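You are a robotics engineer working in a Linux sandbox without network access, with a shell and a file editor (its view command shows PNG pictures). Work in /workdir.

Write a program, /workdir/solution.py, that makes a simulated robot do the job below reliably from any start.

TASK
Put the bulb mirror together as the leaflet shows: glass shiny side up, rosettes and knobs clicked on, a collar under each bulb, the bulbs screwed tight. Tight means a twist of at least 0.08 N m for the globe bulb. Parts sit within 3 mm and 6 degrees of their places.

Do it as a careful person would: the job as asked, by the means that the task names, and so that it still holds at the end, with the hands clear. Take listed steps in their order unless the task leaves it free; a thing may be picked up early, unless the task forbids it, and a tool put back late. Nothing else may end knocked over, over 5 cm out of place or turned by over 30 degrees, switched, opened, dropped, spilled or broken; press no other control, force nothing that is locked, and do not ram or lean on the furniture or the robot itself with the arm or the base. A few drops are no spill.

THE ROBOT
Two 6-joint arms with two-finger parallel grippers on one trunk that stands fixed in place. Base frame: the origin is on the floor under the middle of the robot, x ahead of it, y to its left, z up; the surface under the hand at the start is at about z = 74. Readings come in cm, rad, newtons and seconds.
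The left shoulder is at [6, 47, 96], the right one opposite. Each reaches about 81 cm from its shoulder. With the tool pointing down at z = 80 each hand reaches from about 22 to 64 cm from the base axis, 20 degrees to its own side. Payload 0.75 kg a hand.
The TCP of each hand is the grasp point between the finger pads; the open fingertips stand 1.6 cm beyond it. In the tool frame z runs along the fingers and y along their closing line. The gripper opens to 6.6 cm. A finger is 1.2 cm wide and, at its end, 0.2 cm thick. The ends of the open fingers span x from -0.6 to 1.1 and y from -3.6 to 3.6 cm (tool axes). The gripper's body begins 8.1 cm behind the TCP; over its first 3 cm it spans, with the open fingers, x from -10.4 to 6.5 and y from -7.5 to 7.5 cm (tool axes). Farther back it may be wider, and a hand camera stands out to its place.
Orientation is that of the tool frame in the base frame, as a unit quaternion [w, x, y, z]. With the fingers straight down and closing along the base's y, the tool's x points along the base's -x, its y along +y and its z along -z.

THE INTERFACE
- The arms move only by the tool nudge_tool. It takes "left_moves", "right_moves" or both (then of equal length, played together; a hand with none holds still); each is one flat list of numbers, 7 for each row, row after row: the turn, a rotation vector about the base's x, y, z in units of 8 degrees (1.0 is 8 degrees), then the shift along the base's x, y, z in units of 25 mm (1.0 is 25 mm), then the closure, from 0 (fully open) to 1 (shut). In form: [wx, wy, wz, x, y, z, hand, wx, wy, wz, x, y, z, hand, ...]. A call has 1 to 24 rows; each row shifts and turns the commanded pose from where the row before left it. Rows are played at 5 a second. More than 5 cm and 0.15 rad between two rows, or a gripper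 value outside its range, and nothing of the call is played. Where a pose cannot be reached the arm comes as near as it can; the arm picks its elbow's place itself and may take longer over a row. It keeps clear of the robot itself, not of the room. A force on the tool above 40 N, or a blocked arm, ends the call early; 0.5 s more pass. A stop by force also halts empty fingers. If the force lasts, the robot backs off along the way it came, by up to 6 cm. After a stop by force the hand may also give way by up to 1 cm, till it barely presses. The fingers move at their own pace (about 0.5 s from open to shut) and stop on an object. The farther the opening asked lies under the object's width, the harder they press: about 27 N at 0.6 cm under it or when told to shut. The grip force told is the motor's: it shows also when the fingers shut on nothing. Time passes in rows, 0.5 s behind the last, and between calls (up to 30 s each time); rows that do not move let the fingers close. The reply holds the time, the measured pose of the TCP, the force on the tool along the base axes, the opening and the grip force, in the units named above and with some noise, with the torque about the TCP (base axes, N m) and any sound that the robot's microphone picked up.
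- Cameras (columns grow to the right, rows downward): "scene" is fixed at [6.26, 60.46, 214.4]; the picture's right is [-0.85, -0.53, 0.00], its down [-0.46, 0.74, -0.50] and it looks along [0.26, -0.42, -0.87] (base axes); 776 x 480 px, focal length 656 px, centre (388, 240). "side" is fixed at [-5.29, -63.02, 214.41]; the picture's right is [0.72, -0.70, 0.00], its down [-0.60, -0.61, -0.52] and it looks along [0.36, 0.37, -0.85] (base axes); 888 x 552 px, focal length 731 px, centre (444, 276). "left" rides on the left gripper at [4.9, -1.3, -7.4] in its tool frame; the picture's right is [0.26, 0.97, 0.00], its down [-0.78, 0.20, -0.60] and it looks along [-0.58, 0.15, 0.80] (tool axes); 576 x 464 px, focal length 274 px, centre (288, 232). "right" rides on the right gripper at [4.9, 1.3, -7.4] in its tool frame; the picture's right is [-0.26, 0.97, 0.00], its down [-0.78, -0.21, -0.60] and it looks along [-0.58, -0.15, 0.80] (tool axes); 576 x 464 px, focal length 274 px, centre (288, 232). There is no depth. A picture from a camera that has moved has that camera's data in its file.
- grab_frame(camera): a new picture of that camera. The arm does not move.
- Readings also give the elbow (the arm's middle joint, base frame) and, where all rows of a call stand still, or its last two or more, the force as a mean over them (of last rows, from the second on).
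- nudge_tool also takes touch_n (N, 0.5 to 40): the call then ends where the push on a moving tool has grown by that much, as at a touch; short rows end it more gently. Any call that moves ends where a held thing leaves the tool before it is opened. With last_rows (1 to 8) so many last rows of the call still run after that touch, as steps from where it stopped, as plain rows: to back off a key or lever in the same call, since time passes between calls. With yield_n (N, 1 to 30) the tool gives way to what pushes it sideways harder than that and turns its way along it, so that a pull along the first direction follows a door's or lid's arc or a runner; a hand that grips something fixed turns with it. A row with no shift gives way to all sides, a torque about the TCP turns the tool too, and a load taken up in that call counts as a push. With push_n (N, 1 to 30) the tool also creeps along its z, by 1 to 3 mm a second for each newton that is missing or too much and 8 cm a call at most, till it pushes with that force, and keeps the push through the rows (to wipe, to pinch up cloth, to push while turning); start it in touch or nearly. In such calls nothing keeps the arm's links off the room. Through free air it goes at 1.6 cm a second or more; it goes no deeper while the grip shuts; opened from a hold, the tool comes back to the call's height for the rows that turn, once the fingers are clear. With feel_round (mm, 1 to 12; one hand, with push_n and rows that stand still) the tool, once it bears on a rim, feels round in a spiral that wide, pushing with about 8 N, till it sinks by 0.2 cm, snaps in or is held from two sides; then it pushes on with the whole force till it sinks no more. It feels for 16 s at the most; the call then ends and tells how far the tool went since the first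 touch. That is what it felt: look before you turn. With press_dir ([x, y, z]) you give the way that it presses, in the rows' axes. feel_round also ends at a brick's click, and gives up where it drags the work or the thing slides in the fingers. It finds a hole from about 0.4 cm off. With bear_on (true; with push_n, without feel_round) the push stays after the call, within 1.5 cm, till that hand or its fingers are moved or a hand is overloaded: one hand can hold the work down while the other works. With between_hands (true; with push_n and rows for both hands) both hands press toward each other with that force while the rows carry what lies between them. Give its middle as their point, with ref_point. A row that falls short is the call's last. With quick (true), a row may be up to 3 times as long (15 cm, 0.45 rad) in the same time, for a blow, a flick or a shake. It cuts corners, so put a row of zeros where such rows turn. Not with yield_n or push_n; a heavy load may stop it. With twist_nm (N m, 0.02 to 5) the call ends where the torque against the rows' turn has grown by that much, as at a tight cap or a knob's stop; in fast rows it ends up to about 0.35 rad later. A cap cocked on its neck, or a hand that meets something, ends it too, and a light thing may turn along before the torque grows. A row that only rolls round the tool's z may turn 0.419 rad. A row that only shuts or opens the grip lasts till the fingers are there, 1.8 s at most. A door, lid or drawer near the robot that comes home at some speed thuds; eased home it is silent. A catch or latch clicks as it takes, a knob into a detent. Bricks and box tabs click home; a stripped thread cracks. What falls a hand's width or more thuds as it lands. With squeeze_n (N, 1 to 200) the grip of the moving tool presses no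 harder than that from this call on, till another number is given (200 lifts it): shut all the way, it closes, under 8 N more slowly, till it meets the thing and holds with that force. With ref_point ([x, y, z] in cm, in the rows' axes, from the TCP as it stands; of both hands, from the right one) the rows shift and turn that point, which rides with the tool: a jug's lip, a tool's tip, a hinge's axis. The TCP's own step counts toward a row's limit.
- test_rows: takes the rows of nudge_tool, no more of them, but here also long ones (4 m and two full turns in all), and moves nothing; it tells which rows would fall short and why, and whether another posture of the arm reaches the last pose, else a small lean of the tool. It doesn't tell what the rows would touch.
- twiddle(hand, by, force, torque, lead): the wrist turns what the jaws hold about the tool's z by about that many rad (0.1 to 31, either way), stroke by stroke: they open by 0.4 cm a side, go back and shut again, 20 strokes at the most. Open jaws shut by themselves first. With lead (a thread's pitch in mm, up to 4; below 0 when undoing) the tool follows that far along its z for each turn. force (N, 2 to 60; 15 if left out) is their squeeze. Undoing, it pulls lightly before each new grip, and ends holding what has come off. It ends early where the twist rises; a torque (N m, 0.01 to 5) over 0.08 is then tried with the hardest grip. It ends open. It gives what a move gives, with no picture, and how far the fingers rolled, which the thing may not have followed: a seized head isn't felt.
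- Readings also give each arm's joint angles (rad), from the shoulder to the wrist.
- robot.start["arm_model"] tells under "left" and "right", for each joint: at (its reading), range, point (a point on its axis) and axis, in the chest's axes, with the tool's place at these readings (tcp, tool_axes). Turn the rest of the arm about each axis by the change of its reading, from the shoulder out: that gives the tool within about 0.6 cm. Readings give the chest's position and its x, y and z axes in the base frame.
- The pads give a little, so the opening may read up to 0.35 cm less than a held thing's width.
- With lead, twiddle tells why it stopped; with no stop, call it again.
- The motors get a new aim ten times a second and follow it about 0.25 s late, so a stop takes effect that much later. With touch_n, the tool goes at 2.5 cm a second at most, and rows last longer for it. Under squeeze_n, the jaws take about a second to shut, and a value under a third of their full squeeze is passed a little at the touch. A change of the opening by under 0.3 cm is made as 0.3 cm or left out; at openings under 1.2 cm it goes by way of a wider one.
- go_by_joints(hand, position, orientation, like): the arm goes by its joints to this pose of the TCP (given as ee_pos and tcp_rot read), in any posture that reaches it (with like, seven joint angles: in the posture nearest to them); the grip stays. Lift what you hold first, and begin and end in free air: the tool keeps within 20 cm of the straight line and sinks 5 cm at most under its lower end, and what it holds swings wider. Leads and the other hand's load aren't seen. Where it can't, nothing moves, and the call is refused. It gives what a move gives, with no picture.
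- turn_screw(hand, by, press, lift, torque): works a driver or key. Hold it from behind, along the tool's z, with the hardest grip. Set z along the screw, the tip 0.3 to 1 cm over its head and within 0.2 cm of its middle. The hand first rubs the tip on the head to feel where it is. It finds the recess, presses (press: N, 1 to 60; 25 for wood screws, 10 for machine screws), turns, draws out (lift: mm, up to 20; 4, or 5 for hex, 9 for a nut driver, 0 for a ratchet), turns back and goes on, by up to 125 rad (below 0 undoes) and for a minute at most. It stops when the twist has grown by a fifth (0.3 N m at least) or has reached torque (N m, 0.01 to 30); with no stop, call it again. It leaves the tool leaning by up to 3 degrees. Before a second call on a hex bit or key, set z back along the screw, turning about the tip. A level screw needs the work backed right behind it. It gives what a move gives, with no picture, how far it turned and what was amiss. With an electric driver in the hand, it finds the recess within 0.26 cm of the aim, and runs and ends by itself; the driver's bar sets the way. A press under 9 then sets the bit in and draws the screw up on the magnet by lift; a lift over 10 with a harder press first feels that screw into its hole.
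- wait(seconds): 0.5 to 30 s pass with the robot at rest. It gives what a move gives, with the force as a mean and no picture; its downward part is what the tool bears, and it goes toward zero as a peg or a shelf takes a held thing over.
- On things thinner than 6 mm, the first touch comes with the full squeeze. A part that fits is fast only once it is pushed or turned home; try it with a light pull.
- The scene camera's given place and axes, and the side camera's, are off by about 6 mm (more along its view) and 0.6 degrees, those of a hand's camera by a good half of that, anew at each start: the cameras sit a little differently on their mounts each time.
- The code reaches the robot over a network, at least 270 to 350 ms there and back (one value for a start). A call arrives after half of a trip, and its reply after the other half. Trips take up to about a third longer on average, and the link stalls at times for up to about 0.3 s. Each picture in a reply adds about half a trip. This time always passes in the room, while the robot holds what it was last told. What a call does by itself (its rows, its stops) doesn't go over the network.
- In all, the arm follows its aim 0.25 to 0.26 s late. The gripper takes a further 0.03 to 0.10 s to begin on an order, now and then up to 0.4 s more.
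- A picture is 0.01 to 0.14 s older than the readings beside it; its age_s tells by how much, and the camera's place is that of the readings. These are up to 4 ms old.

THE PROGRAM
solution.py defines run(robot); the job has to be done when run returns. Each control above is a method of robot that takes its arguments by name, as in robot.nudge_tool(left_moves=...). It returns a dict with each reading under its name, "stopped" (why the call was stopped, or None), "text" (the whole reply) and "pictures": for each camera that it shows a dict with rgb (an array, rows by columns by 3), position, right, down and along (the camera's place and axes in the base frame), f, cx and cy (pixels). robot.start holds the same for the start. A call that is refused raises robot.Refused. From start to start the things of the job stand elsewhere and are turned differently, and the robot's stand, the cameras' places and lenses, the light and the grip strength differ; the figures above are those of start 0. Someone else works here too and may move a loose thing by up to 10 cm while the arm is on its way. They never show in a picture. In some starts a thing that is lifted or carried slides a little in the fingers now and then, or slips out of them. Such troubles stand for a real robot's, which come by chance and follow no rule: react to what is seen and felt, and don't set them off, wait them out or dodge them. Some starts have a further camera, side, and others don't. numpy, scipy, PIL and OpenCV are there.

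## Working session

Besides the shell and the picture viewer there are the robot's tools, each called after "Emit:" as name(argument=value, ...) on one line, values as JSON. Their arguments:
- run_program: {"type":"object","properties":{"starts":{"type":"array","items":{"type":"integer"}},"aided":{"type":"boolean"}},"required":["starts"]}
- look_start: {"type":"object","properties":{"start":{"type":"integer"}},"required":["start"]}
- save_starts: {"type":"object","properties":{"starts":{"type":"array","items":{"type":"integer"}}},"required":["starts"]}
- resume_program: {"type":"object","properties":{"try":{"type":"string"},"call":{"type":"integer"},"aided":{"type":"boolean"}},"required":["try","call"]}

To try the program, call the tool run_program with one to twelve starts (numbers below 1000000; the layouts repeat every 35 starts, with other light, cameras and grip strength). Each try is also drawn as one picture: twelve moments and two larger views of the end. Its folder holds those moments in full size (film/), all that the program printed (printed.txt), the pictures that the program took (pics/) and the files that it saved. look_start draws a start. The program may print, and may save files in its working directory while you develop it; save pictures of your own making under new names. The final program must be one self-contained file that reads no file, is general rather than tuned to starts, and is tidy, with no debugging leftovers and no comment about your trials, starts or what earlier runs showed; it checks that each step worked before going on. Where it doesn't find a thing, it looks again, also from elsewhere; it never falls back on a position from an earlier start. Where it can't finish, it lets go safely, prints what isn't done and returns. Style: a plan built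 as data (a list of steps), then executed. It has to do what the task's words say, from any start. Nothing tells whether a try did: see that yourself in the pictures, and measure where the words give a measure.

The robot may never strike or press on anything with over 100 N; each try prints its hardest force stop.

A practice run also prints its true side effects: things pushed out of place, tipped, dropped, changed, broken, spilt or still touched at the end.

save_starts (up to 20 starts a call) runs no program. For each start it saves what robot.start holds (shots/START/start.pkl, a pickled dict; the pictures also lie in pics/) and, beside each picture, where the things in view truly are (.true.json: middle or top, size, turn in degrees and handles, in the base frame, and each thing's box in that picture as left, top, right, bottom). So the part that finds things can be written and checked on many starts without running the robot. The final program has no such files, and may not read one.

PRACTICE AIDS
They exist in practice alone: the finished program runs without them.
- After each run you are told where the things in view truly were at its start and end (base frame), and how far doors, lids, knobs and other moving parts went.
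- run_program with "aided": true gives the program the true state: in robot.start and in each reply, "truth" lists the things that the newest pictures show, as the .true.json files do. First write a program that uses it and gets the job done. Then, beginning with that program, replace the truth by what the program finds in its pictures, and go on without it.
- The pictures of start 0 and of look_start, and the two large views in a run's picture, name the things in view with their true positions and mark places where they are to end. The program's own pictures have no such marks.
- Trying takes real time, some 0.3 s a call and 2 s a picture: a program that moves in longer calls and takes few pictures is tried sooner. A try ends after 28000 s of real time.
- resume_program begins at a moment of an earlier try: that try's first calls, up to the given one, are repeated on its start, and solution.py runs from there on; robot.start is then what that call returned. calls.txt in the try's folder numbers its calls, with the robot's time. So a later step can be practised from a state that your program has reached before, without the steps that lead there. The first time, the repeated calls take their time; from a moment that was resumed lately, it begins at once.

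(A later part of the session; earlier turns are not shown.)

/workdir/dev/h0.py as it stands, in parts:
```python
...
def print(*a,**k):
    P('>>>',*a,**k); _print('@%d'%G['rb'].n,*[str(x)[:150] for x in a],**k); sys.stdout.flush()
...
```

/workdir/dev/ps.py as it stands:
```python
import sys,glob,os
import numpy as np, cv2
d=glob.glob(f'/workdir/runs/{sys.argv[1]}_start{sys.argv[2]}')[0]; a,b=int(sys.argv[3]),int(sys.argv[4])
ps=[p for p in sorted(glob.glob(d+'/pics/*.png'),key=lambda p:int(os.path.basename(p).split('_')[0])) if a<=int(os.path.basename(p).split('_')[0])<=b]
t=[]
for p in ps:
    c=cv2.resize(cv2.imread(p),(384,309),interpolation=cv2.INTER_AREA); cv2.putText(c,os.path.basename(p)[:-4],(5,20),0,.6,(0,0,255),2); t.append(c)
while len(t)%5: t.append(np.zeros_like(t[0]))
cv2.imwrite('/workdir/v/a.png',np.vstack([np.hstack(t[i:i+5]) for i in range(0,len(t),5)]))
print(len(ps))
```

View /workdir/v/a.png

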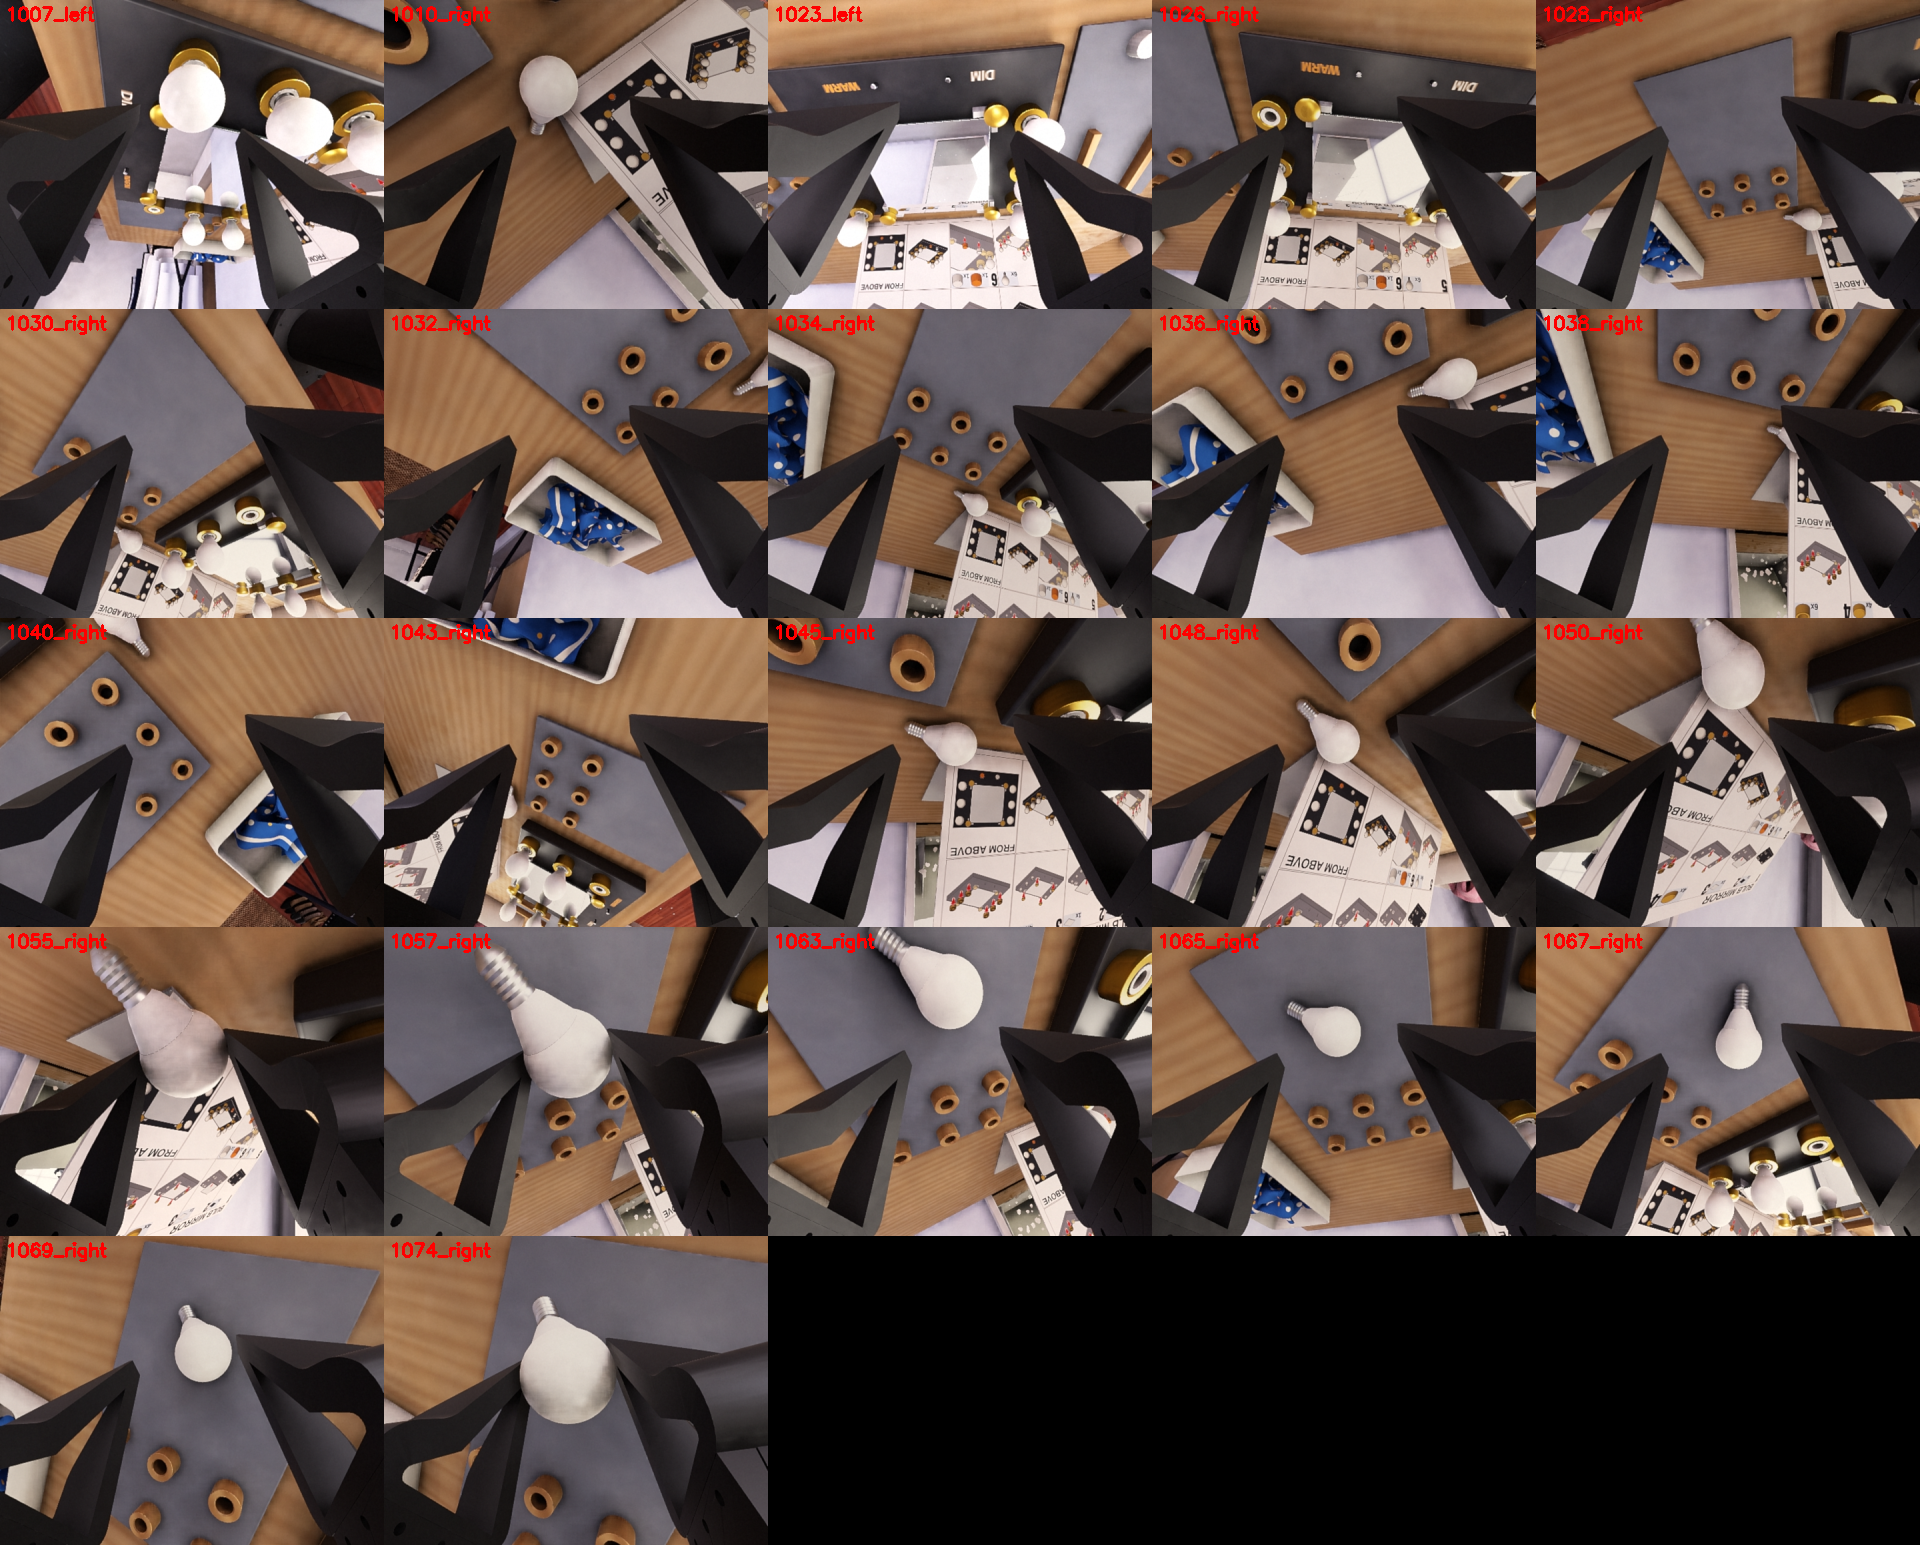

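```bash
cd /workdir/runs; python3 - <<'EOF'
import glob,os
ps=sorted(glob.glob('/workdir/runs/044_start207/pics/*.png'),key=lambda p:int(os.path.basename(p).split('_')[0]))
print([os.path.basename(p)[:-4] for p in ps[36:85]])
EOF
```

```text
['097_left', '124_left', '127_left', '130_right', '133_right', '143_left', '146_left', '149_right', '151_right', '162_left', '164_left', '168_right', '170_right', '173_left', '181_left', '183_left', '185_left', '196_left', '198_left', '205_left', '207_left', '213_left', '217_right', '224_right', '226_right', '229_right', '241_right', '245_left', '256_left', '260_right', '263_left', '265_left', '268_left', '270_left', '272_left', '274_left', '280_left', '283_left', '285_left', '299_left', '302_left', '308_left', '311_left', '313_left', '324_left', '327_right', '332_right', '334_right', '341_right']
```

```bash
python3 /workdir/dev/ps.py 044 207 241 285
```

```text
13
```

View /workdir/v/a.png

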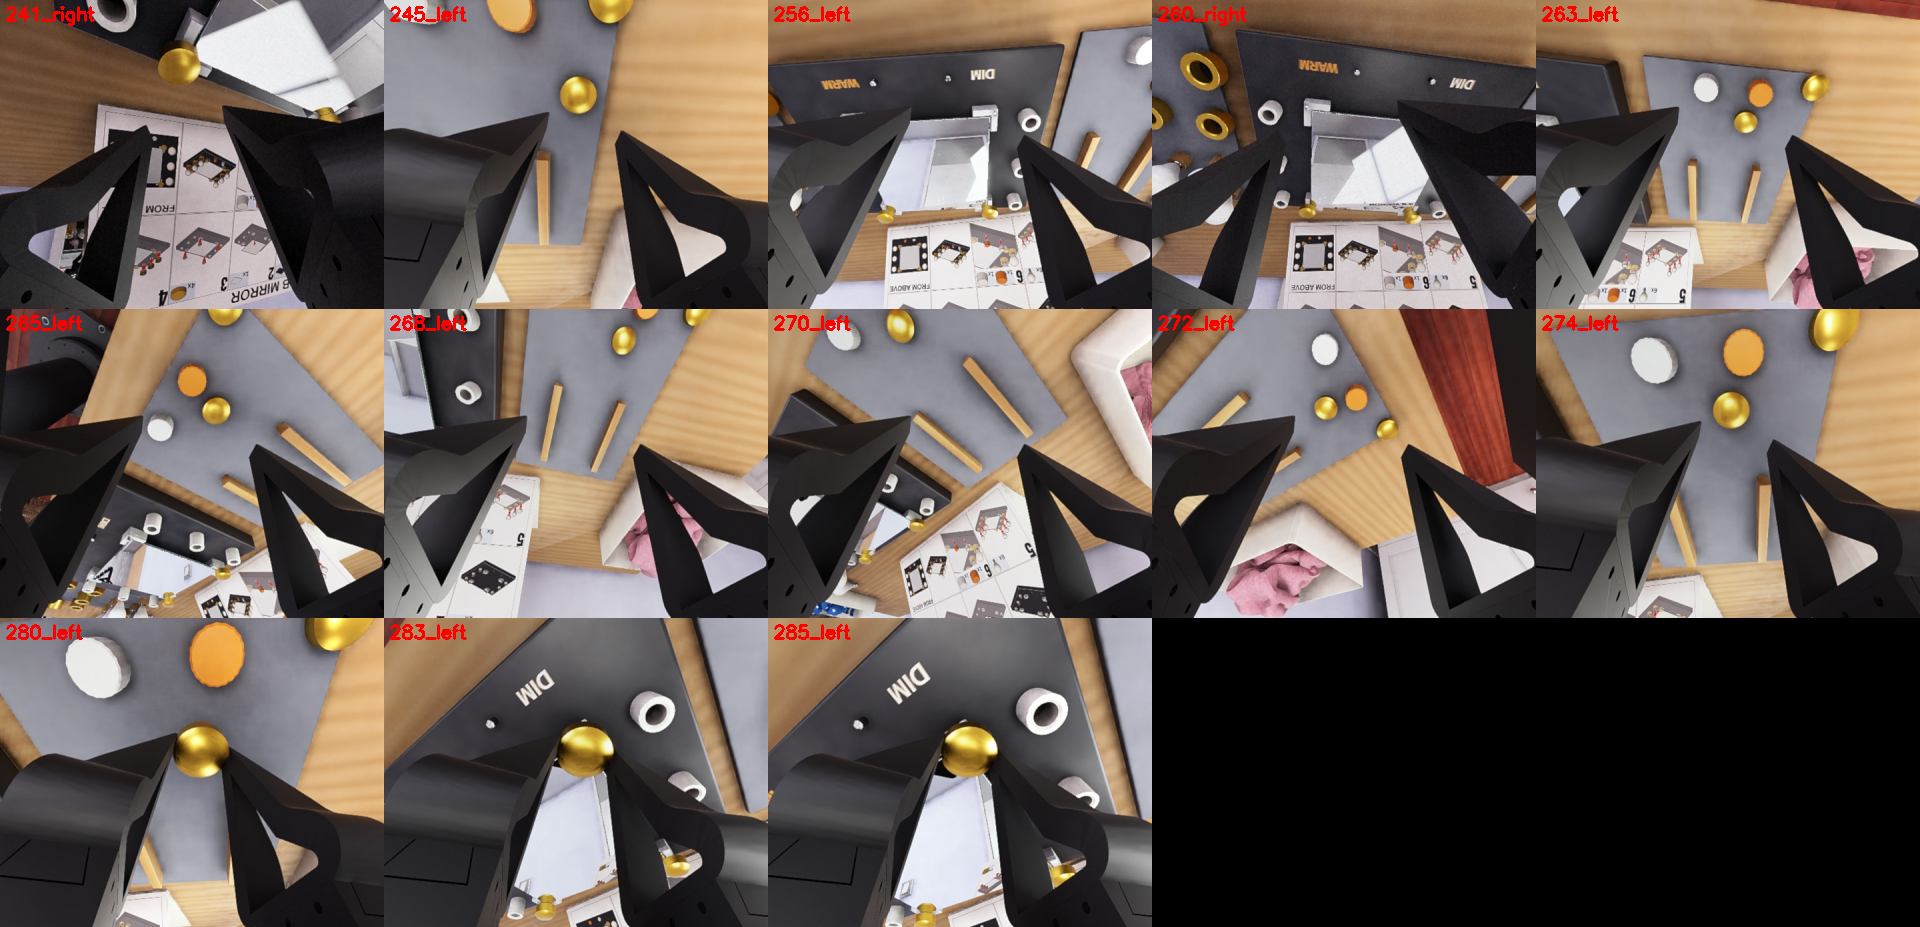

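Emit:
run_program(starts=[700,701,702,703,704,705,707,708,709,712,713,729], aided=false)

```text
start 700: the program ran to its end; ended at 2408 s after 1068 calls; force stops 0; side effects: none; picture: runs/045_start700/film.png
truly, at the start (base frame, cm): bulb mirror frame middle [45.3, -5.1, 76.8], turned -90.0 degrees; square looking glass middle [51.3, 26.0, 76.8], turned -91.0 degrees; bulb collar middle [37.4, -28.8, 75.9], turned -65.0 degrees; bulb collar middle [40.8, -37.5, 75.9], turned -90.0 degrees; bulb collar middle [42.6, -44.1, 75.9], turned -21.0 degrees; bulb collar middle [28.5, -28.8, 75.6], turned 130.0 degrees; bulb collar middle [29.6, -37.5, 75.9], turned 6.0 degrees; bulb collar middle [32.3, -45.0, 75.9], turned 160.0 degrees; globe bulb middle [52.6, -30.1, 76.5], turned -165.0 degrees; globe bulb middle [64.8, -34.4, 75.7], turned -179.0 degrees; globe bulb middle [62.7, -48.1, 76.0], turned 160.0 degrees; globe bulb middle [46.4, -27.2, 76.2], turned -97.0 degrees; globe bulb middle [49.8, -37.5, 78.6], turned -90.0 degrees; globe bulb middle [49.8, -44.1, 78.6], turned -90.0 degrees; corner rosette middle [35.3, 35.7, 75.5], turned -165.0 degrees; corner rosette middle [33.7, 28.3, 75.5], turned -169.0 degrees
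truly, at the end (base frame, cm): bulb mirror frame middle [45.3, -5.1, 76.8], turned -90.0 degrees; square looking glass middle [47.7, -5.2, 78.6], turned -90.0 degrees; bulb collar middle [56.3, 9.7, 78.3], turned -15.0 degrees; bulb collar middle [56.4, -19.8, 78.3], turned 11.0 degrees; bulb collar middle [47.7, 9.8, 78.3], turned 60.0 degrees; bulb collar middle [39.3, -19.9, 78.3], turned 150.0 degrees; bulb collar middle [39.3, 9.7, 78.3], turned -113.0 degrees; bulb collar middle [47.9, -19.8, 78.3], turned -170.0 degrees; globe bulb middle [39.3, 9.7, 81.3], turned -151.0 degrees; globe bulb middle [47.8, -19.9, 81.3], turned 155.0 degrees; globe bulb middle [47.8, 9.7, 81.3], turned -90.0 degrees; globe bulb middle [39.3, -19.9, 81.3], turned 128.0 degrees; globe bulb middle [56.3, 9.7, 81.3], turned -10.0 degrees; globe bulb middle [56.3, -19.9, 81.3], turned -30.0 degrees; corner rosette middle [37.7, -15.2, 79.5], turned -105.0 degrees; corner rosette middle [37.7, 5.0, 79.5], turned 110.0 degrees
The mirror is put together.

start 701: the program ran to its end; ended at 2478 s after 1112 calls; force stops 0; side effects: none; picture: runs/045_start701/film.png
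truly, at the start (base frame, cm): bulb mirror frame middle [43.0, -4.7, 76.8], turned -89.0 degrees; square looking glass middle [50.5, 26.3, 76.8], turned -90.0 degrees; bulb collar middle [40.8, -30.9, 75.9], turned -90.0 degrees; bulb collar middle [42.3, -38.3, 75.9], turned 90.0 degrees; bulb collar middle [37.9, -45.6, 75.9], turned -157.0 degrees; bulb collar middle [33.8, -30.9, 75.9], turned -90.0 degrees; bulb collar middle [33.8, -37.5, 75.9], turned -90.0 degrees; bulb collar middle [29.1, -44.8, 75.8], turned 43.0 degrees; globe bulb middle [67.2, -32.0, 75.7], turned -107.0 degrees; globe bulb middle [58.5, -40.1, 77.2], turned -54.0 degrees; globe bulb middle [58.0, -51.6, 75.7], turned -134.0 degrees; globe bulb middle [49.8, -30.9, 78.6], turned -90.0 degrees; globe bulb middle [49.8, -37.5, 78.6], turned -90.0 degrees; globe bulb middle [54.0, -51.5, 75.7], turned -163.0 degrees; corner rosette middle [35.9, 35.7, 75.5], turned -66.0 degrees; corner rosette middle [37.4, 28.9, 75.5], turned -90.0 degrees
truly, at the end (base frame, cm): bulb mirror frame middle [43.0, -4.8, 76.8], turned -89.0 degrees; square looking glass middle [45.6, -4.7, 78.6], turned -89.0 degrees; bulb collar middle [54.3, -19.4, 78.3], turned -48.0 degrees; bulb collar middle [53.8, 10.2, 78.3], turned 160.0 degrees; bulb collar middle [45.2, 10.1, 78.3], turned 170.0 degrees; bulb collar middle [45.8, -19.5, 78.3], turned -80.0 degrees; bulb collar middle [36.7, 9.9, 78.3], turned 129.0 degrees; bulb collar middle [37.3, -19.7, 78.3], turned 120.0 degrees; globe bulb middle [45.2, 10.1, 81.3], turned -123.0 degrees; globe bulb middle [45.8, -19.5, 81.3], turned -98.0 degrees; globe bulb middle [36.7, 9.9, 81.3], turned -47.0 degrees; globe bulb middle [54.3, -19.3, 81.3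], turned -100.0 degrees; globe bulb middle [53.7, 10.2, 81.3], turned -150.0 degrees; globe bulb middle [37.3, -19.7, 81.3], turned 57.0 degrees; corner rosette middle [35.6, -15.0, 79.5], turned -26.0 degrees; corner rosette middle [35.2, 5.2, 79.5], turned -169.0 degrees
set the white knob at (-12.0, 4.5): the left arm finds no clear way
set the white knob at (-12.0, 4.5): the left arm finds no clear way
The mirror is put together.

start 702: the program ran to its end; ended at 2664 s after 1203 calls; force stops 0; side effects: none; picture: runs/045_start702/film.png
truly, at the start (base frame, cm): bulb mirror frame middle [40.0, 4.3, 76.8], turned -90.0 degrees; square looking glass middle [45.5, 36.3, 76.8], turned -90.0 degrees; bulb collar middle [35.8, -20.9, 75.9], turned -90.0 degrees; bulb collar middle [35.8, -27.5, 75.9], turned -90.0 degrees; bulb collar middle [37.1, -38.7, 75.6], turned -104.0 degrees; bulb collar middle [28.8, -20.9, 75.9], turned -90.0 degrees; bulb collar middle [28.8, -27.5, 75.9], turned -90.0 degrees; bulb collar middle [28.8, -34.1, 75.9], turned -90.0 degrees; globe bulb middle [63.0, -23.5, 75.7], turned -65.0 degrees; globe bulb middle [52.1, -30.5, 76.6], turned -23.0 degrees; globe bulb middle [52.8, -41.0, 75.7], turned 173.0 degrees; globe bulb middle [44.8, -20.9, 78.6], turned -90.0 degrees; globe bulb middle [44.8, -27.5, 78.6], turned -90.0 degrees; globe bulb middle [45.3, -37.8, 76.6], turned -65.0 degrees; corner rosette middle [28.9, 45.4, 75.5], turned -139.0 degrees; corner rosette middle [32.4, 38.9, 75.5], turned -90.0 degrees
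truly, at the end (base frame, cm): bulb mirror frame middle [40.0, 4.3, 76.8], turned -90.0 degrees; square looking glass middle [42.5, 4.3, 78.6], turned -90.0 degrees; bulb collar middle [51.0, -10.5, 78.3], turned -80.0 degrees; bulb collar middle [42.6, 19.1, 78.3], turned -30.0 degrees; bulb collar middle [34.1, 19.0, 78.3], turned -43.0 degrees; bulb collar middle [50.9, 19.1, 78.3], turned -71.0 degrees; bulb collar middle [42.5, -10.5, 78.3], turned -91.0 degrees; bulb collar middle [33.9, -10.5, 78.3], turned -40.0 degrees; globe bulb middle [42.5, 19.1, 81.3], turned -83.0 degrees; globe bulb middle [34.0, 19.1, 81.3], turned -108.0 degrees; globe bulb middle [33.9, -10.5, 81.3], turned 106.0 degrees; globe bulb middle [51.0, 19.1, 81.3], turned 100.0 degrees; globe bulb middle [50.9, -10.5, 81.3], turned -57.0 degrees; globe bulb middle [42.4, -10.5, 81.3], turned 148.0 degrees; corner rosette middle [32.4, -5.8, 79.5], turned -89.0 degrees; corner rosette middle [32.4, 14.4, 79.5], turned -120.0 degrees
lay the glass: the glass is out of reach
lay the glass: the glass is out of reach
lay the glass: the glass is out of reach
lay the glass: the glass is out of reach
lay the glass: the glass is out of reach
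lay the glass: the glass is out of reach
set the rosette at (-7.6, 10.1): the rosette is no longer where it was
The mirror is put together.

start 703: the program ran to its end; ended at 2507 s after 1090 calls; force stops 0; side effects: none; picture: runs/045_start703/film.png
truly, at the start (base frame, cm): bulb mirror frame middle [47.6, 8.6, 76.8], turned -91.0 degrees; square looking glass middle [56.9, 41.7, 76.8], turned -90.0 degrees; bulb collar middle [45.8, -15.9, 75.9], turned -90.0 degrees; bulb collar middle [45.8, -22.5, 75.9], turned -90.0 degrees; bulb collar middle [45.8, -29.1, 75.9], turned -90.0 degrees; bulb collar middle [35.2, -14.0, 75.9], turned 41.0 degrees; bulb collar middle [38.8, -22.5, 75.9], turned -90.0 degrees; bulb collar middle [33.7, -32.0, 75.6], turned 130.0 degrees; globe bulb middle [61.8, -15.9, 78.6], turned -90.0 degrees; globe bulb middle [72.1, -12.9, 75.7], turned -22.0 degrees; globe bulb middle [66.4, -34.9, 75.7], turned -61.0 degrees; globe bulb middle [54.8, -15.9, 78.6], turned -90.0 degrees; globe bulb middle [51.2, -21.0, 76.5], turned 116.0 degrees; globe bulb middle [44.2, -34.4, 75.7], turned 122.0 degrees; corner rosette middle [43.8, 49.7, 75.5], turned -90.0 degrees; corner rosette middle [43.8, 44.4, 75.5], turned -90.0 degrees
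truly, at the end (base frame, cm): bulb mirror frame middle [47.6, 8.7, 76.8], turned -92.0 degrees; square looking glass middle [50.1, 8.5, 78.6], turned -92.0 degrees; bulb collar middle [58.2, -6.4, 78.3], turned -49.0 degrees; bulb collar middle [42.0, 23.6, 78.3], turned -90.0 degrees; bulb collar middle [49.7, -6.2, 78.3], turned -90.0 degrees; bulb collar middle [59.0, 23.2, 78.3], turned 41.0 degrees; bulb collar middle [50.5, 23.4, 78.3], turned -69.0 degrees; bulb collar middle [41.1, -6.0, 78.3], turned 78.0 degrees; globe bulb middle [58.2, -6.4, 81.3], turned -91.0 degrees; globe bulb middle [73.3, -10.7, 75.7], turned 39.0 degrees; globe bulb middle [42.0, 23.6, 81.3], turned -150.0 degrees; globe bulb middle [58.9, 23.2, 81.3], turned -15.0 degrees; globe bulb middle [50.4, 23.4, 81.3], turned -102.0 degrees; globe bulb middle [49.7, -6.2, 81.3], turned -1.0 degrees; corner rosette middle [59.9, -1.7, 79.5], turned -41.0 degrees; corner rosette middle [40.2, 19.0, 79.5], turned -120.0 degrees
set the bulb at (-6.0, -14.8): no bulb is within reach
set the bulb at (-6.0, -14.8): the fingers did not close on the bulb
set the bulb at (-6.0, -14.8): no bulb is within reach
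set the bulb at (-6.0, -14.8): no bulb is within reach
set the bulb at (-6.0, -14.8): no bulb is within reach
set the bulb at (-6.0, -14.8): no bulb is within reach
set the bulb at (-6.0, -14.8): no bulb is within reach
set the bulb at (-6.0, -14.8): no bulb is within reach
Not done: set the bulb at (-6.0, -14.8); screw tight the bulb at (-6.0, -14.8); set the white knob at (-12.0, 4.5); click on the white knob at (-12.0, 4.5); set the orange knob at (-12.0, -4.5); click on the orange knob at (-12.0, -4.5)

start 704: the program ran to its end; ended at 2479 s after 1077 calls; force stops 0; side effects: none; picture: runs/045_start704/film.png
truly, at the start (base frame, cm): bulb mirror frame middle [44.7, 0.4, 76.8], turned -92.0 degrees; square looking glass middle [51.4, 31.7, 76.8], turned -92.0 degrees; bulb collar middle [40.8, -25.9, 75.9], turned -90.0 degrees; bulb collar middle [43.5, -32.4, 75.9], turned -88.0 degrees; bulb collar middle [38.5, -41.3, 75.9], turned 13.0 degrees; bulb collar middle [30.7, -26.1, 75.9], turned 1.0 degrees; bulb collar middle [35.1, -33.0, 75.9], turned 173.0 degrees; bulb collar middle [29.7, -42.8, 75.6], turned -133.0 degrees; globe bulb middle [62.2, -22.9, 76.2], turned -1.0 degrees; globe bulb middle [73.3, -29.1, 75.7], turned -177.0 degrees; globe bulb middle [64.0, -44.8, 75.7], turned -140.0 degrees; globe bulb middle [49.8, -25.9, 78.6], turned -90.0 degrees; globe bulb middle [49.8, -32.5, 78.6], turned -90.0 degrees; globe bulb middle [47.4, -52.9, 75.7], turned 55.0 degrees; corner rosette middle [38.7, 40.2, 75.5], turned -92.0 degrees; corner rosette middle [38.4, 34.9, 75.5], turned -92.0 degrees
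truly, at the end (base frame, cm): bulb mirror frame middle [44.7, 0.3, 76.8], turned -92.0 degrees; square looking glass middle [47.2, 0.3, 78.6], turned -92.0 degrees; bulb collar middle [55.2, -14.8, 78.3], turned -50.0 degrees; bulb collar middle [47.7, 15.1, 78.3], turned -19.0 degrees; bulb collar middle [56.2, 14.7, 78.3], turned 71.0 degrees; bulb collar middle [39.2, 15.3, 78.3], turned 10.0 degrees; bulb collar middle [46.7, -14.6, 78.3], turned -167.0 degrees; bulb collar middle [38.2, -14.2, 78.3], turned -52.0 degrees; globe bulb middle [46.7, -14.5, 81.3], turned 152.0 degrees; globe bulb middle [38.2, -14.2, 81.3], turned 22.0 degrees; globe bulb middle [39.2, 15.3, 81.3], turned -110.0 degrees; globe bulb middle [56.2, 14.8, 81.3], turned 1.0 degrees; globe bulb middle [55.2, -14.8, 81.3], turned -74.0 degrees; globe bulb middle [47.7, 15.1, 81.3], turned -137.0 degrees; corner rosette middle [37.4, 10.7, 79.5], turned 158.0 degrees; corner rosette middle [56.9, -10.1, 79.5], turned -152.0 degrees
The mirror is put together.

start 705: the program ran to its end; ended at 2377 s after 1054 calls; force stops 0; side effects: none; picture: runs/045_start705/film.png
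truly, at the start (base frame, cm): bulb mirror frame middle [47.8, 3.7, 76.8], turned -88.0 degrees; square looking glass middle [51.0, 37.2, 76.8], turned -87.0 degrees; bulb collar middle [39.4, -19.0, 75.9], turned -78.0 degrees; bulb collar middle [42.7, -26.7, 75.9], turned 70.0 degrees; bulb collar middle [40.8, -34.1, 75.9], turned -90.0 degrees; bulb collar middle [32.0, -19.5, 75.9], turned 46.0 degrees; bulb collar middle [28.8, -26.5, 75.7], turned -16.0 degrees; bulb collar middle [33.8, -34.1, 75.9], turned -90.0 degrees; globe bulb middle [68.3, -20.5, 75.7], turned 9.0 degrees; globe bulb middle [65.6, -35.4, 75.7], turned -73.0 degrees; globe bulb middle [56.8, -34.1, 78.6], turned -90.0 degrees; globe bulb middle [49.8, -20.9, 78.6], turned -90.0 degrees; globe bulb middle [49.8, -27.5, 78.6], turned -90.0 degrees; globe bulb middle [49.8, -34.1, 78.6], turned -90.0 degrees; corner rosette middle [37.5, 44.4, 75.5], turned -87.0 degrees; corner rosette middle [36.6, 39.7, 75.5], turned 113.0 degrees
truly, at the end (base frame, cm): bulb mirror frame middle [47.6, 3.8, 76.8], turned -88.0 degrees; square looking glass middle [50.2, 3.8, 78.6], turned -88.0 degrees; bulb collar middle [58.2, 18.9, 78.3], turned -69.0 degrees; bulb collar middle [59.0, -10.7, 78.3], turned 137.0 degrees; bulb collar middle [50.7, -10.9, 78.3], turned -102.0 degrees; bulb collar middle [49.7, 18.6, 78.3], turned 145.0 degrees; bulb collar middle [42.1, -11.3, 78.3], turned -2.0 degrees; bulb collar middle [41.2, 18.3, 78.3], turned 31.0 degrees; globe bulb middle [42.1, -11.2, 81.3], turned -50.0 degrees; globe bulb middle [41.1, 18.4, 81.3], turned -102.0 degrees; globe bulb middle [50.6, -10.9, 81.3], turned -51.0 degrees; globe bulb middle [58.1, 18.9, 81.3], turned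 29.0 degrees; globe bulb middle [59.1, -10.7, 81.3], turned -31.0 degrees; globe bulb middle [49.6, 18.6, 81.3], turned -62.0 degrees; corner rosette middle [39.7, 13.6, 79.5], turned -148.0 degrees; corner rosette middle [40.4, -6.6, 79.5], turned -17.0 degrees
The mirror is put together.

start 707: the program ran to its end; ended at 2296 s after 1061 calls; force stops 0; side effects: none; picture: runs/045_start707/film.png
truly, at the start (base frame, cm): bulb mirror frame middle [47.6, 14.0, 76.8], turned -93.0 degrees; square looking glass middle [50.5, 46.3, 76.8], turned -90.0 degrees; bulb collar middle [40.5, -9.5, 75.9], turned 93.0 degrees; bulb collar middle [38.6, -17.5, 75.9], turned -87.0 degrees; bulb collar middle [39.0, -24.1, 75.9], turned -87.0 degrees; bulb collar middle [30.0, -10.0, 75.9], turned 35.0 degrees; bulb collar middle [31.7, -18.0, 75.9], turned -87.0 degrees; bulb collar middle [32.1, -24.5, 75.9], turned -87.0 degrees; globe bulb middle [54.2, -10.0, 78.6], turned -87.0 degrees; globe bulb middle [63.3, -12.5, 75.7], turned -142.0 degrees; globe bulb middle [60.6, -31.5, 75.7], turned 58.0 degrees; globe bulb middle [47.2, -10.4, 78.6], turned -87.0 degrees; globe bulb middle [47.6, -17.0, 78.6], turned -87.0 degrees; globe bulb middle [48.0, -23.6, 78.6], turned -87.0 degrees; corner rosette middle [34.4, 55.1, 75.5], turned -157.0 degrees; corner rosette middle [33.5, 48.6, 75.5], turned 81.0 degrees
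truly, at the end (base frame, cm): bulb mirror frame middle [47.1, 13.8, 76.8], turned -95.0 degrees; square looking glass middle [49.7, 13.6, 78.6], turned -95.0 degrees; bulb collar middle [48.4, -1.1, 78.3], turned 111.0 degrees; bulb collar middle [56.8, -1.9, 78.3], turned -13.0 degrees; bulb collar middle [39.9, -0.4, 78.3], turned -58.0 degrees; bulb collar middle [59.3, 27.6, 78.3], turned 64.0 degrees; bulb collar middle [50.9, 28.3, 78.3], turned -139.0 degrees; bulb collar middle [42.5, 29.0, 78.3], turned -99.0 degrees; globe bulb middle [56.8, -1.9, 81.3], turned -28.0 degrees; globe bulb middle [42.4, 29.0, 81.3], turned -153.0 degrees; globe bulb middle [39.9, -0.5, 81.3], turned 119.0 degrees; globe bulb middle [59.4, 27.5, 81.3], turned -89.0 degrees; globe bulb middle [50.9, 28.3, 81.3], turned -28.0 degrees; globe bulb middle [48.4, -1.2, 81.3], turned -18.0 degrees; corner rosette middle [38.7, 4.4, 79.5], turned 81.0 degrees; corner rosette middle [60.5, 22.7, 79.5], turned -71.0 degrees
The mirror is put together.

start 708: the program ran to its end; ended at 2381 s after 1080 calls; force stops 0; side effects: none; picture: runs/045_start708/film.png
truly, at the start (base frame, cm): bulb mirror frame middle [46.7, 15.6, 76.8], turned -90.0 degrees; square looking glass middle [50.0, 46.3, 76.8], turned -89.0 degrees; bulb collar middle [39.7, -10.8, 75.9], turned -96.0 degrees; bulb collar middle [38.9, -17.3, 75.9], turned -96.0 degrees; bulb collar middle [38.2, -23.9, 75.9], turned -96.0 degrees; bulb collar middle [32.7, -10.0, 75.9], turned -96.0 degrees; bulb collar middle [32.0, -16.6, 75.9], turned -96.0 degrees; bulb collar middle [30.6, -27.0, 75.8], turned -65.0 degrees; globe bulb middle [62.5, -4.1, 75.7], turned 13.0 degrees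; globe bulb middle [71.1, -12.2, 75.7], turned 16.0 degrees; globe bulb middle [66.2, -22.1, 75.7], turned 72.0 degrees; globe bulb middle [44.2, -6.4, 76.0], turned 113.0 degrees; globe bulb middle [47.9, -18.4, 78.6], turned -96.0 degrees; globe bulb middle [47.1, -24.9, 78.6], turned -96.0 degrees; corner rosette middle [36.8, 54.0, 75.5], turned -89.0 degrees; corner rosette middle [36.8, 48.7, 75.5], turned -89.0 degrees
truly, at the end (base frame, cm): bulb mirror frame middle [46.7, 15.5, 76.8], turned -90.0 degrees; square looking glass middle [49.3, 15.4, 78.6], turned -90.0 degrees; bulb collar middle [49.3, 30.4, 78.3], turned -98.0 degrees; bulb collar middle [49.1, 0.8, 78.3], turned -37.0 degrees; bulb collar middle [40.7, 30.4, 78.3], turned -106.0 degrees; bulb collar middle [57.8, 30.2, 78.3], turned -67.0 degrees; bulb collar middle [57.5, 0.6, 78.3], turned 23.0 degrees; bulb collar middle [40.6, 0.8, 78.3], turned -167.0 degrees; globe bulb middle [40.6, 0.8, 81.3], turned -28.0 degrees; globe bulb middle [49.1, 0.7, 81.3], turned -83.0 degrees; globe bulb middle [49.3, 30.3, 81.3], turned 114.0 degrees; globe bulb middle [40.8, 30.4, 81.3], turned 118.0 degrees; globe bulb middle [57.8, 30.2, 81.3], turned 40.0 degrees; globe bulb middle [57.6, 0.6, 81.3], turned -34.0 degrees; corner rosette middle [59.3, 25.5, 79.5], turned 120.0 degrees; corner rosette middle [39.2, 25.7, 79.5], turned -139.0 degrees
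set the bulb at (-6.0, -14.8): no bulb is within reach
The mirror is put together.

start 709: the program ran to its end; ended at 2404 s after 1085 calls; force stops 0; side effects: none; picture: runs/045_start709/film.png
truly, at the start (base frame, cm): bulb mirror frame middle [42.6, 4.0, 76.8], turned -89.0 degrees; square looking glass middle [51.0, 36.6, 76.8], turned -91.0 degrees; bulb collar middle [40.8, -20.9, 75.9], turned -90.0 degrees; bulb collar middle [40.8, -27.5, 75.9], turned -90.0 degrees; bulb collar middle [42.4, -38.3, 75.7], turned 115.0 degrees; bulb collar middle [31.0, -18.6, 75.9], turned 19.0 degrees; bulb collar middle [33.8, -27.5, 75.9], turned -90.0 degrees; bulb collar middle [35.1, -37.3, 75.9], turned -103.0 degrees; globe bulb middle [64.2, -22.0, 75.7], turned -169.0 degrees; globe bulb middle [56.8, -27.5, 78.6], turned -90.0 degrees; globe bulb middle [59.6, -39.4, 75.7], turned 162.0 degrees; globe bulb middle [49.8, -20.9, 78.6], turned -90.0 degrees; globe bulb middle [49.8, -27.5, 78.6], turned -90.0 degrees; globe bulb middle [49.8, -34.1, 78.6], turned -90.0 degrees; corner rosette middle [38.0, 44.8, 75.5], turned -91.0 degrees; corner rosette middle [37.9, 39.5, 75.5], turned -91.0 degrees
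truly, at the end (base frame, cm): bulb mirror frame middle [42.6, 4.0, 76.8], turned -89.0 degrees; square looking glass middle [45.1, 4.1, 78.6], turned -89.0 degrees; bulb collar middle [53.8, -10.5, 78.3], turned -40.0 degrees; bulb collar middle [53.3, 19.0, 78.3], turned -41.0 degrees; bulb collar middle [36.3, 18.7, 78.3], turned -177.0 degrees; bulb collar middle [44.9, 18.9, 78.3], turned 38.0 degrees; bulb collar middle [45.3, -10.7, 78.3], turned -80.0 degrees; bulb collar middle [36.9, -10.8, 78.3], turned -54.0 degrees; globe bulb middle [36.8, -10.9, 81.3], turned 169.0 degrees; globe bulb middle [53.8, -10.6, 81.3], turned 175.0 degrees; globe bulb middle [36.3, 18.7, 81.3], turned -90.0 degrees; globe bulb middle [53.3, 19.0, 81.3], turned 19.0 degrees; globe bulb middle [44.8, 18.9, 81.3], turned 11.0 degrees; globe bulb middle [45.3, -10.7, 81.3], turned -77.0 degrees; corner rosette middle [35.2, -6.2, 79.5], turned 128.0 degrees; corner rosette middle [55.3, -5.8, 79.5], turned -13.0 degrees
The mirror is put together.

start 712: the program ran to its end; ended at 2448 s after 1140 calls; force stops 0; side effects: none; picture: runs/045_start712/film.png
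truly, at the start (base frame, cm): bulb mirror frame middle [50.8, -0.9, 76.8], turned -92.0 degrees; square looking glass middle [56.8, 31.2, 76.8], turned -93.0 degrees; bulb collar middle [44.7, -25.6, 75.9], turned -92.0 degrees; bulb collar middle [44.5, -32.2, 75.9], turned -92.0 degrees; bulb collar middle [45.8, -39.6, 75.9], turned 158.0 degrees; bulb collar middle [37.8, -25.3, 75.9], turned -92.0 degrees; bulb collar middle [37.5, -31.9, 75.9], turned -92.0 degrees; bulb collar middle [33.8, -40.3, 75.9], turned 47.0 degrees; globe bulb middle [72.7, -41.8, 75.7], turned 5.0 degrees; globe bulb middle [63.0, -29.2, 77.1], turned -57.0 degrees; globe bulb middle [61.6, -35.5, 76.5], turned 91.0 degrees; globe bulb middle [53.7, -26.0, 78.6], turned -92.0 degrees; globe bulb middle [53.5, -32.6, 78.6], turned -92.0 degrees; globe bulb middle [53.2, -39.2, 78.6], turned -92.0 degrees; corner rosette middle [44.0, 39.7, 75.5], turned -93.0 degrees; corner rosette middle [43.8, 34.5, 75.5], turned -93.0 degrees
truly, at the end (base frame, cm): bulb mirror frame middle [50.7, -0.8, 76.8], turned -93.0 degrees; square looking glass middle [53.2, -0.9, 78.6], turned -93.0 degrees; bulb collar middle [61.0, -16.0, 78.3], turned -42.0 degrees; bulb collar middle [53.9, 13.8, 78.3], turned -31.0 degrees; bulb collar middle [62.3, 13.5, 78.3], turned -153.0 degrees; bulb collar middle [52.5, -15.7, 78.3], turned -92.0 degrees; bulb collar middle [45.4, 14.3, 78.3], turned -134.0 degrees; bulb collar middle [44.0, -15.2, 78.3], turned 107.0 degrees; globe bulb middle [52.5, -15.7, 81.3], turned -87.0 degrees; globe bulb middle [45.4, 14.3, 81.3], turned -141.0 degrees; globe bulb middle [44.0, -15.3, 81.3], turned 163.0 degrees; globe bulb middle [62.4, 13.5, 81.3],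 turned 47.0 degrees; globe bulb middle [61.0, -16.1, 81.3], turned -33.0 degrees; globe bulb middle [53.9, 13.9, 81.3], turned -32.0 degrees; corner rosette middle [42.6, -10.5, 79.5], turned 97.0 degrees; corner rosette middle [63.7, 8.7, 79.5], turned 137.0 degrees
The mirror is put together.

start 713: the program ran to its end; ended at 2237 s after 997 calls; force stops 0; side effects: none; picture: runs/045_start713/film.png
truly, at the start (base frame, cm): bulb mirror frame middle [45.0, -5.7, 76.8], turned -90.0 degrees; square looking glass middle [53.8, 27.0, 76.8], turned -91.0 degrees; bulb collar middle [41.5, -28.1, 75.9], turned 113.0 degrees; bulb collar middle [40.8, -37.5, 75.9], turned -90.0 degrees; bulb collar middle [39.4, -43.9, 75.9], turned 134.0 degrees; bulb collar middle [33.8, -30.9, 75.9], turned -90.0 degrees; bulb collar middle [33.8, -37.5, 75.9], turned -90.0 degrees; bulb collar middle [31.0, -48.3, 75.7], turned -41.0 degrees; globe bulb middle [56.8, -30.9, 78.6], turned -90.0 degrees; globe bulb middle [68.1, -48.5, 75.7], turned -28.0 degrees; globe bulb middle [71.3, -44.5, 75.7], turned 142.0 degrees; globe bulb middle [49.8, -30.9, 78.6], turned -90.0 degrees; globe bulb middle [49.8, -37.5, 78.6], turned -90.0 degrees; globe bulb middle [49.8, -44.1, 78.6], turned -90.0 degrees; corner rosette middle [40.9, 35.2, 75.5], turned -91.0 degrees; corner rosette middle [40.8, 29.9, 75.5], turned -91.0 degrees
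truly, at the end (base frame, cm): bulb mirror frame middle [45.0, -5.7, 76.8], turned -90.0 degrees; square looking glass middle [47.5, -5.7, 78.6], turned -90.0 degrees; bulb collar middle [56.0, -20.5, 78.3], turned 92.0 degrees; bulb collar middle [56.0, 9.2, 78.3], turned -29.0 degrees; bulb collar middle [47.5, -20.4, 78.3], turned 153.0 degrees; bulb collar middle [38.9, 9.2, 78.3], turned 22.0 degrees; bulb collar middle [39.0, -20.5, 78.3], turned -29.0 degrees; bulb collar middle [47.4, 9.1, 78.3], turned 128.0 degrees; globe bulb middle [56.0, -20.4, 81.3], turned -85.0 degrees; globe bulb middle [39.0, -20.5, 81.3], turned 49.0 degrees; globe bulb middle [38.9, 9.1, 81.3], turned -134.0 degrees; globe bulb middle [55.9, 9.2, 81.3], turned -121.0 degrees; globe bulb middle [47.4, 9.2, 81.3], turned 40.0 degrees; globe bulb middle [47.5, -20.4, 81.3], turned 41.0 degrees; corner rosette middle [37.4, -15.8, 79.5], turned -81.0 degrees; corner rosette middle [37.3, 4.4, 79.5], turned -102.0 degrees
set the rosette at (-7.6, 10.1): the rosette is no longer where it was
The mirror is put together.

start 729: the program ran to its end; ended at 2493 s after 1146 calls; force stops 0; side effects: none; picture: runs/045_start729/film.png
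truly, at the start (base frame, cm): bulb mirror frame middle [54.9, 9.9, 76.8], turned -86.0 degrees; square looking glass middle [60.8, 41.7, 76.8], turned -91.0 degrees; bulb collar middle [52.4, -14.8, 75.9], turned 130.0 degrees; bulb collar middle [50.8, -22.5, 75.9], turned -90.0 degrees; bulb collar middle [52.7, -33.5, 75.6], turned 134.0 degrees; bulb collar middle [45.8, -13.9, 75.9], turned -99.0 degrees; bulb collar middle [41.6, -20.7, 75.9], turned -161.0 degrees; bulb collar middle [39.9, -30.1, 75.9], turned 41.0 degrees; globe bulb middle [66.8, -15.9, 78.6], turned -90.0 degrees; globe bulb middle [68.9, -35.2, 75.7], turned 4.0 degrees; globe bulb middle [77.1, -29.9, 75.7], turned -73.0 degrees; globe bulb middle [59.8, -15.9, 78.6], turned -90.0 degrees; globe bulb middle [59.8, -22.5, 78.6], turned -90.0 degrees; globe bulb middle [59.8, -29.1, 78.6], turned -90.0 degrees; corner rosette middle [47.8, 49.8, 75.5], turned -91.0 degrees; corner rosette middle [47.7, 44.5, 75.5], turned -91.0 degrees
truly, at the end (base frame, cm): bulb mirror frame middle [51.7, 7.8, 76.8], turned -97.0 degrees; square looking glass middle [54.2, 7.4, 78.6], turned -97.0 degrees; bulb collar middle [52.3, -7.1, 78.3], turned 129.0 degrees; bulb collar middle [43.9, -6.1, 78.3], turned -60.0 degrees; bulb collar middle [60.6, -8.2, 78.3], turned -158.0 degrees; bulb collar middle [64.5, 21.1, 78.3], turned -70.0 degrees; bulb collar middle [47.6, 23.2, 78.3], turned 157.0 degrees; bulb collar middle [56.0, 22.1, 78.3], turned 70.0 degrees; globe bulb middle [43.9, -6.1, 81.3], turned -40.0 degrees; globe bulb middle [52.3, -7.2, 81.3], turned -180.0 degrees; globe bulb middle [47.6, 23.3, 81.3], turned -65.0 degrees; globe bulb middle [56.0, 22.2, 81.3], turned -31.0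 degrees; globe bulb middle [60.7, -8.2, 81.3], turned -111.0 degrees; globe bulb middle [64.5, 21.1, 81.3], turned -41.0 degrees; corner rosette middle [42.9, -1.2, 79.5], turned 163.0 degrees; corner rosette middle [62.9, -3.7, 79.5], turned -147.0 degrees
set the bulb at (-6.0, -14.8): no bulb is within reach
The mirror is put together.
```

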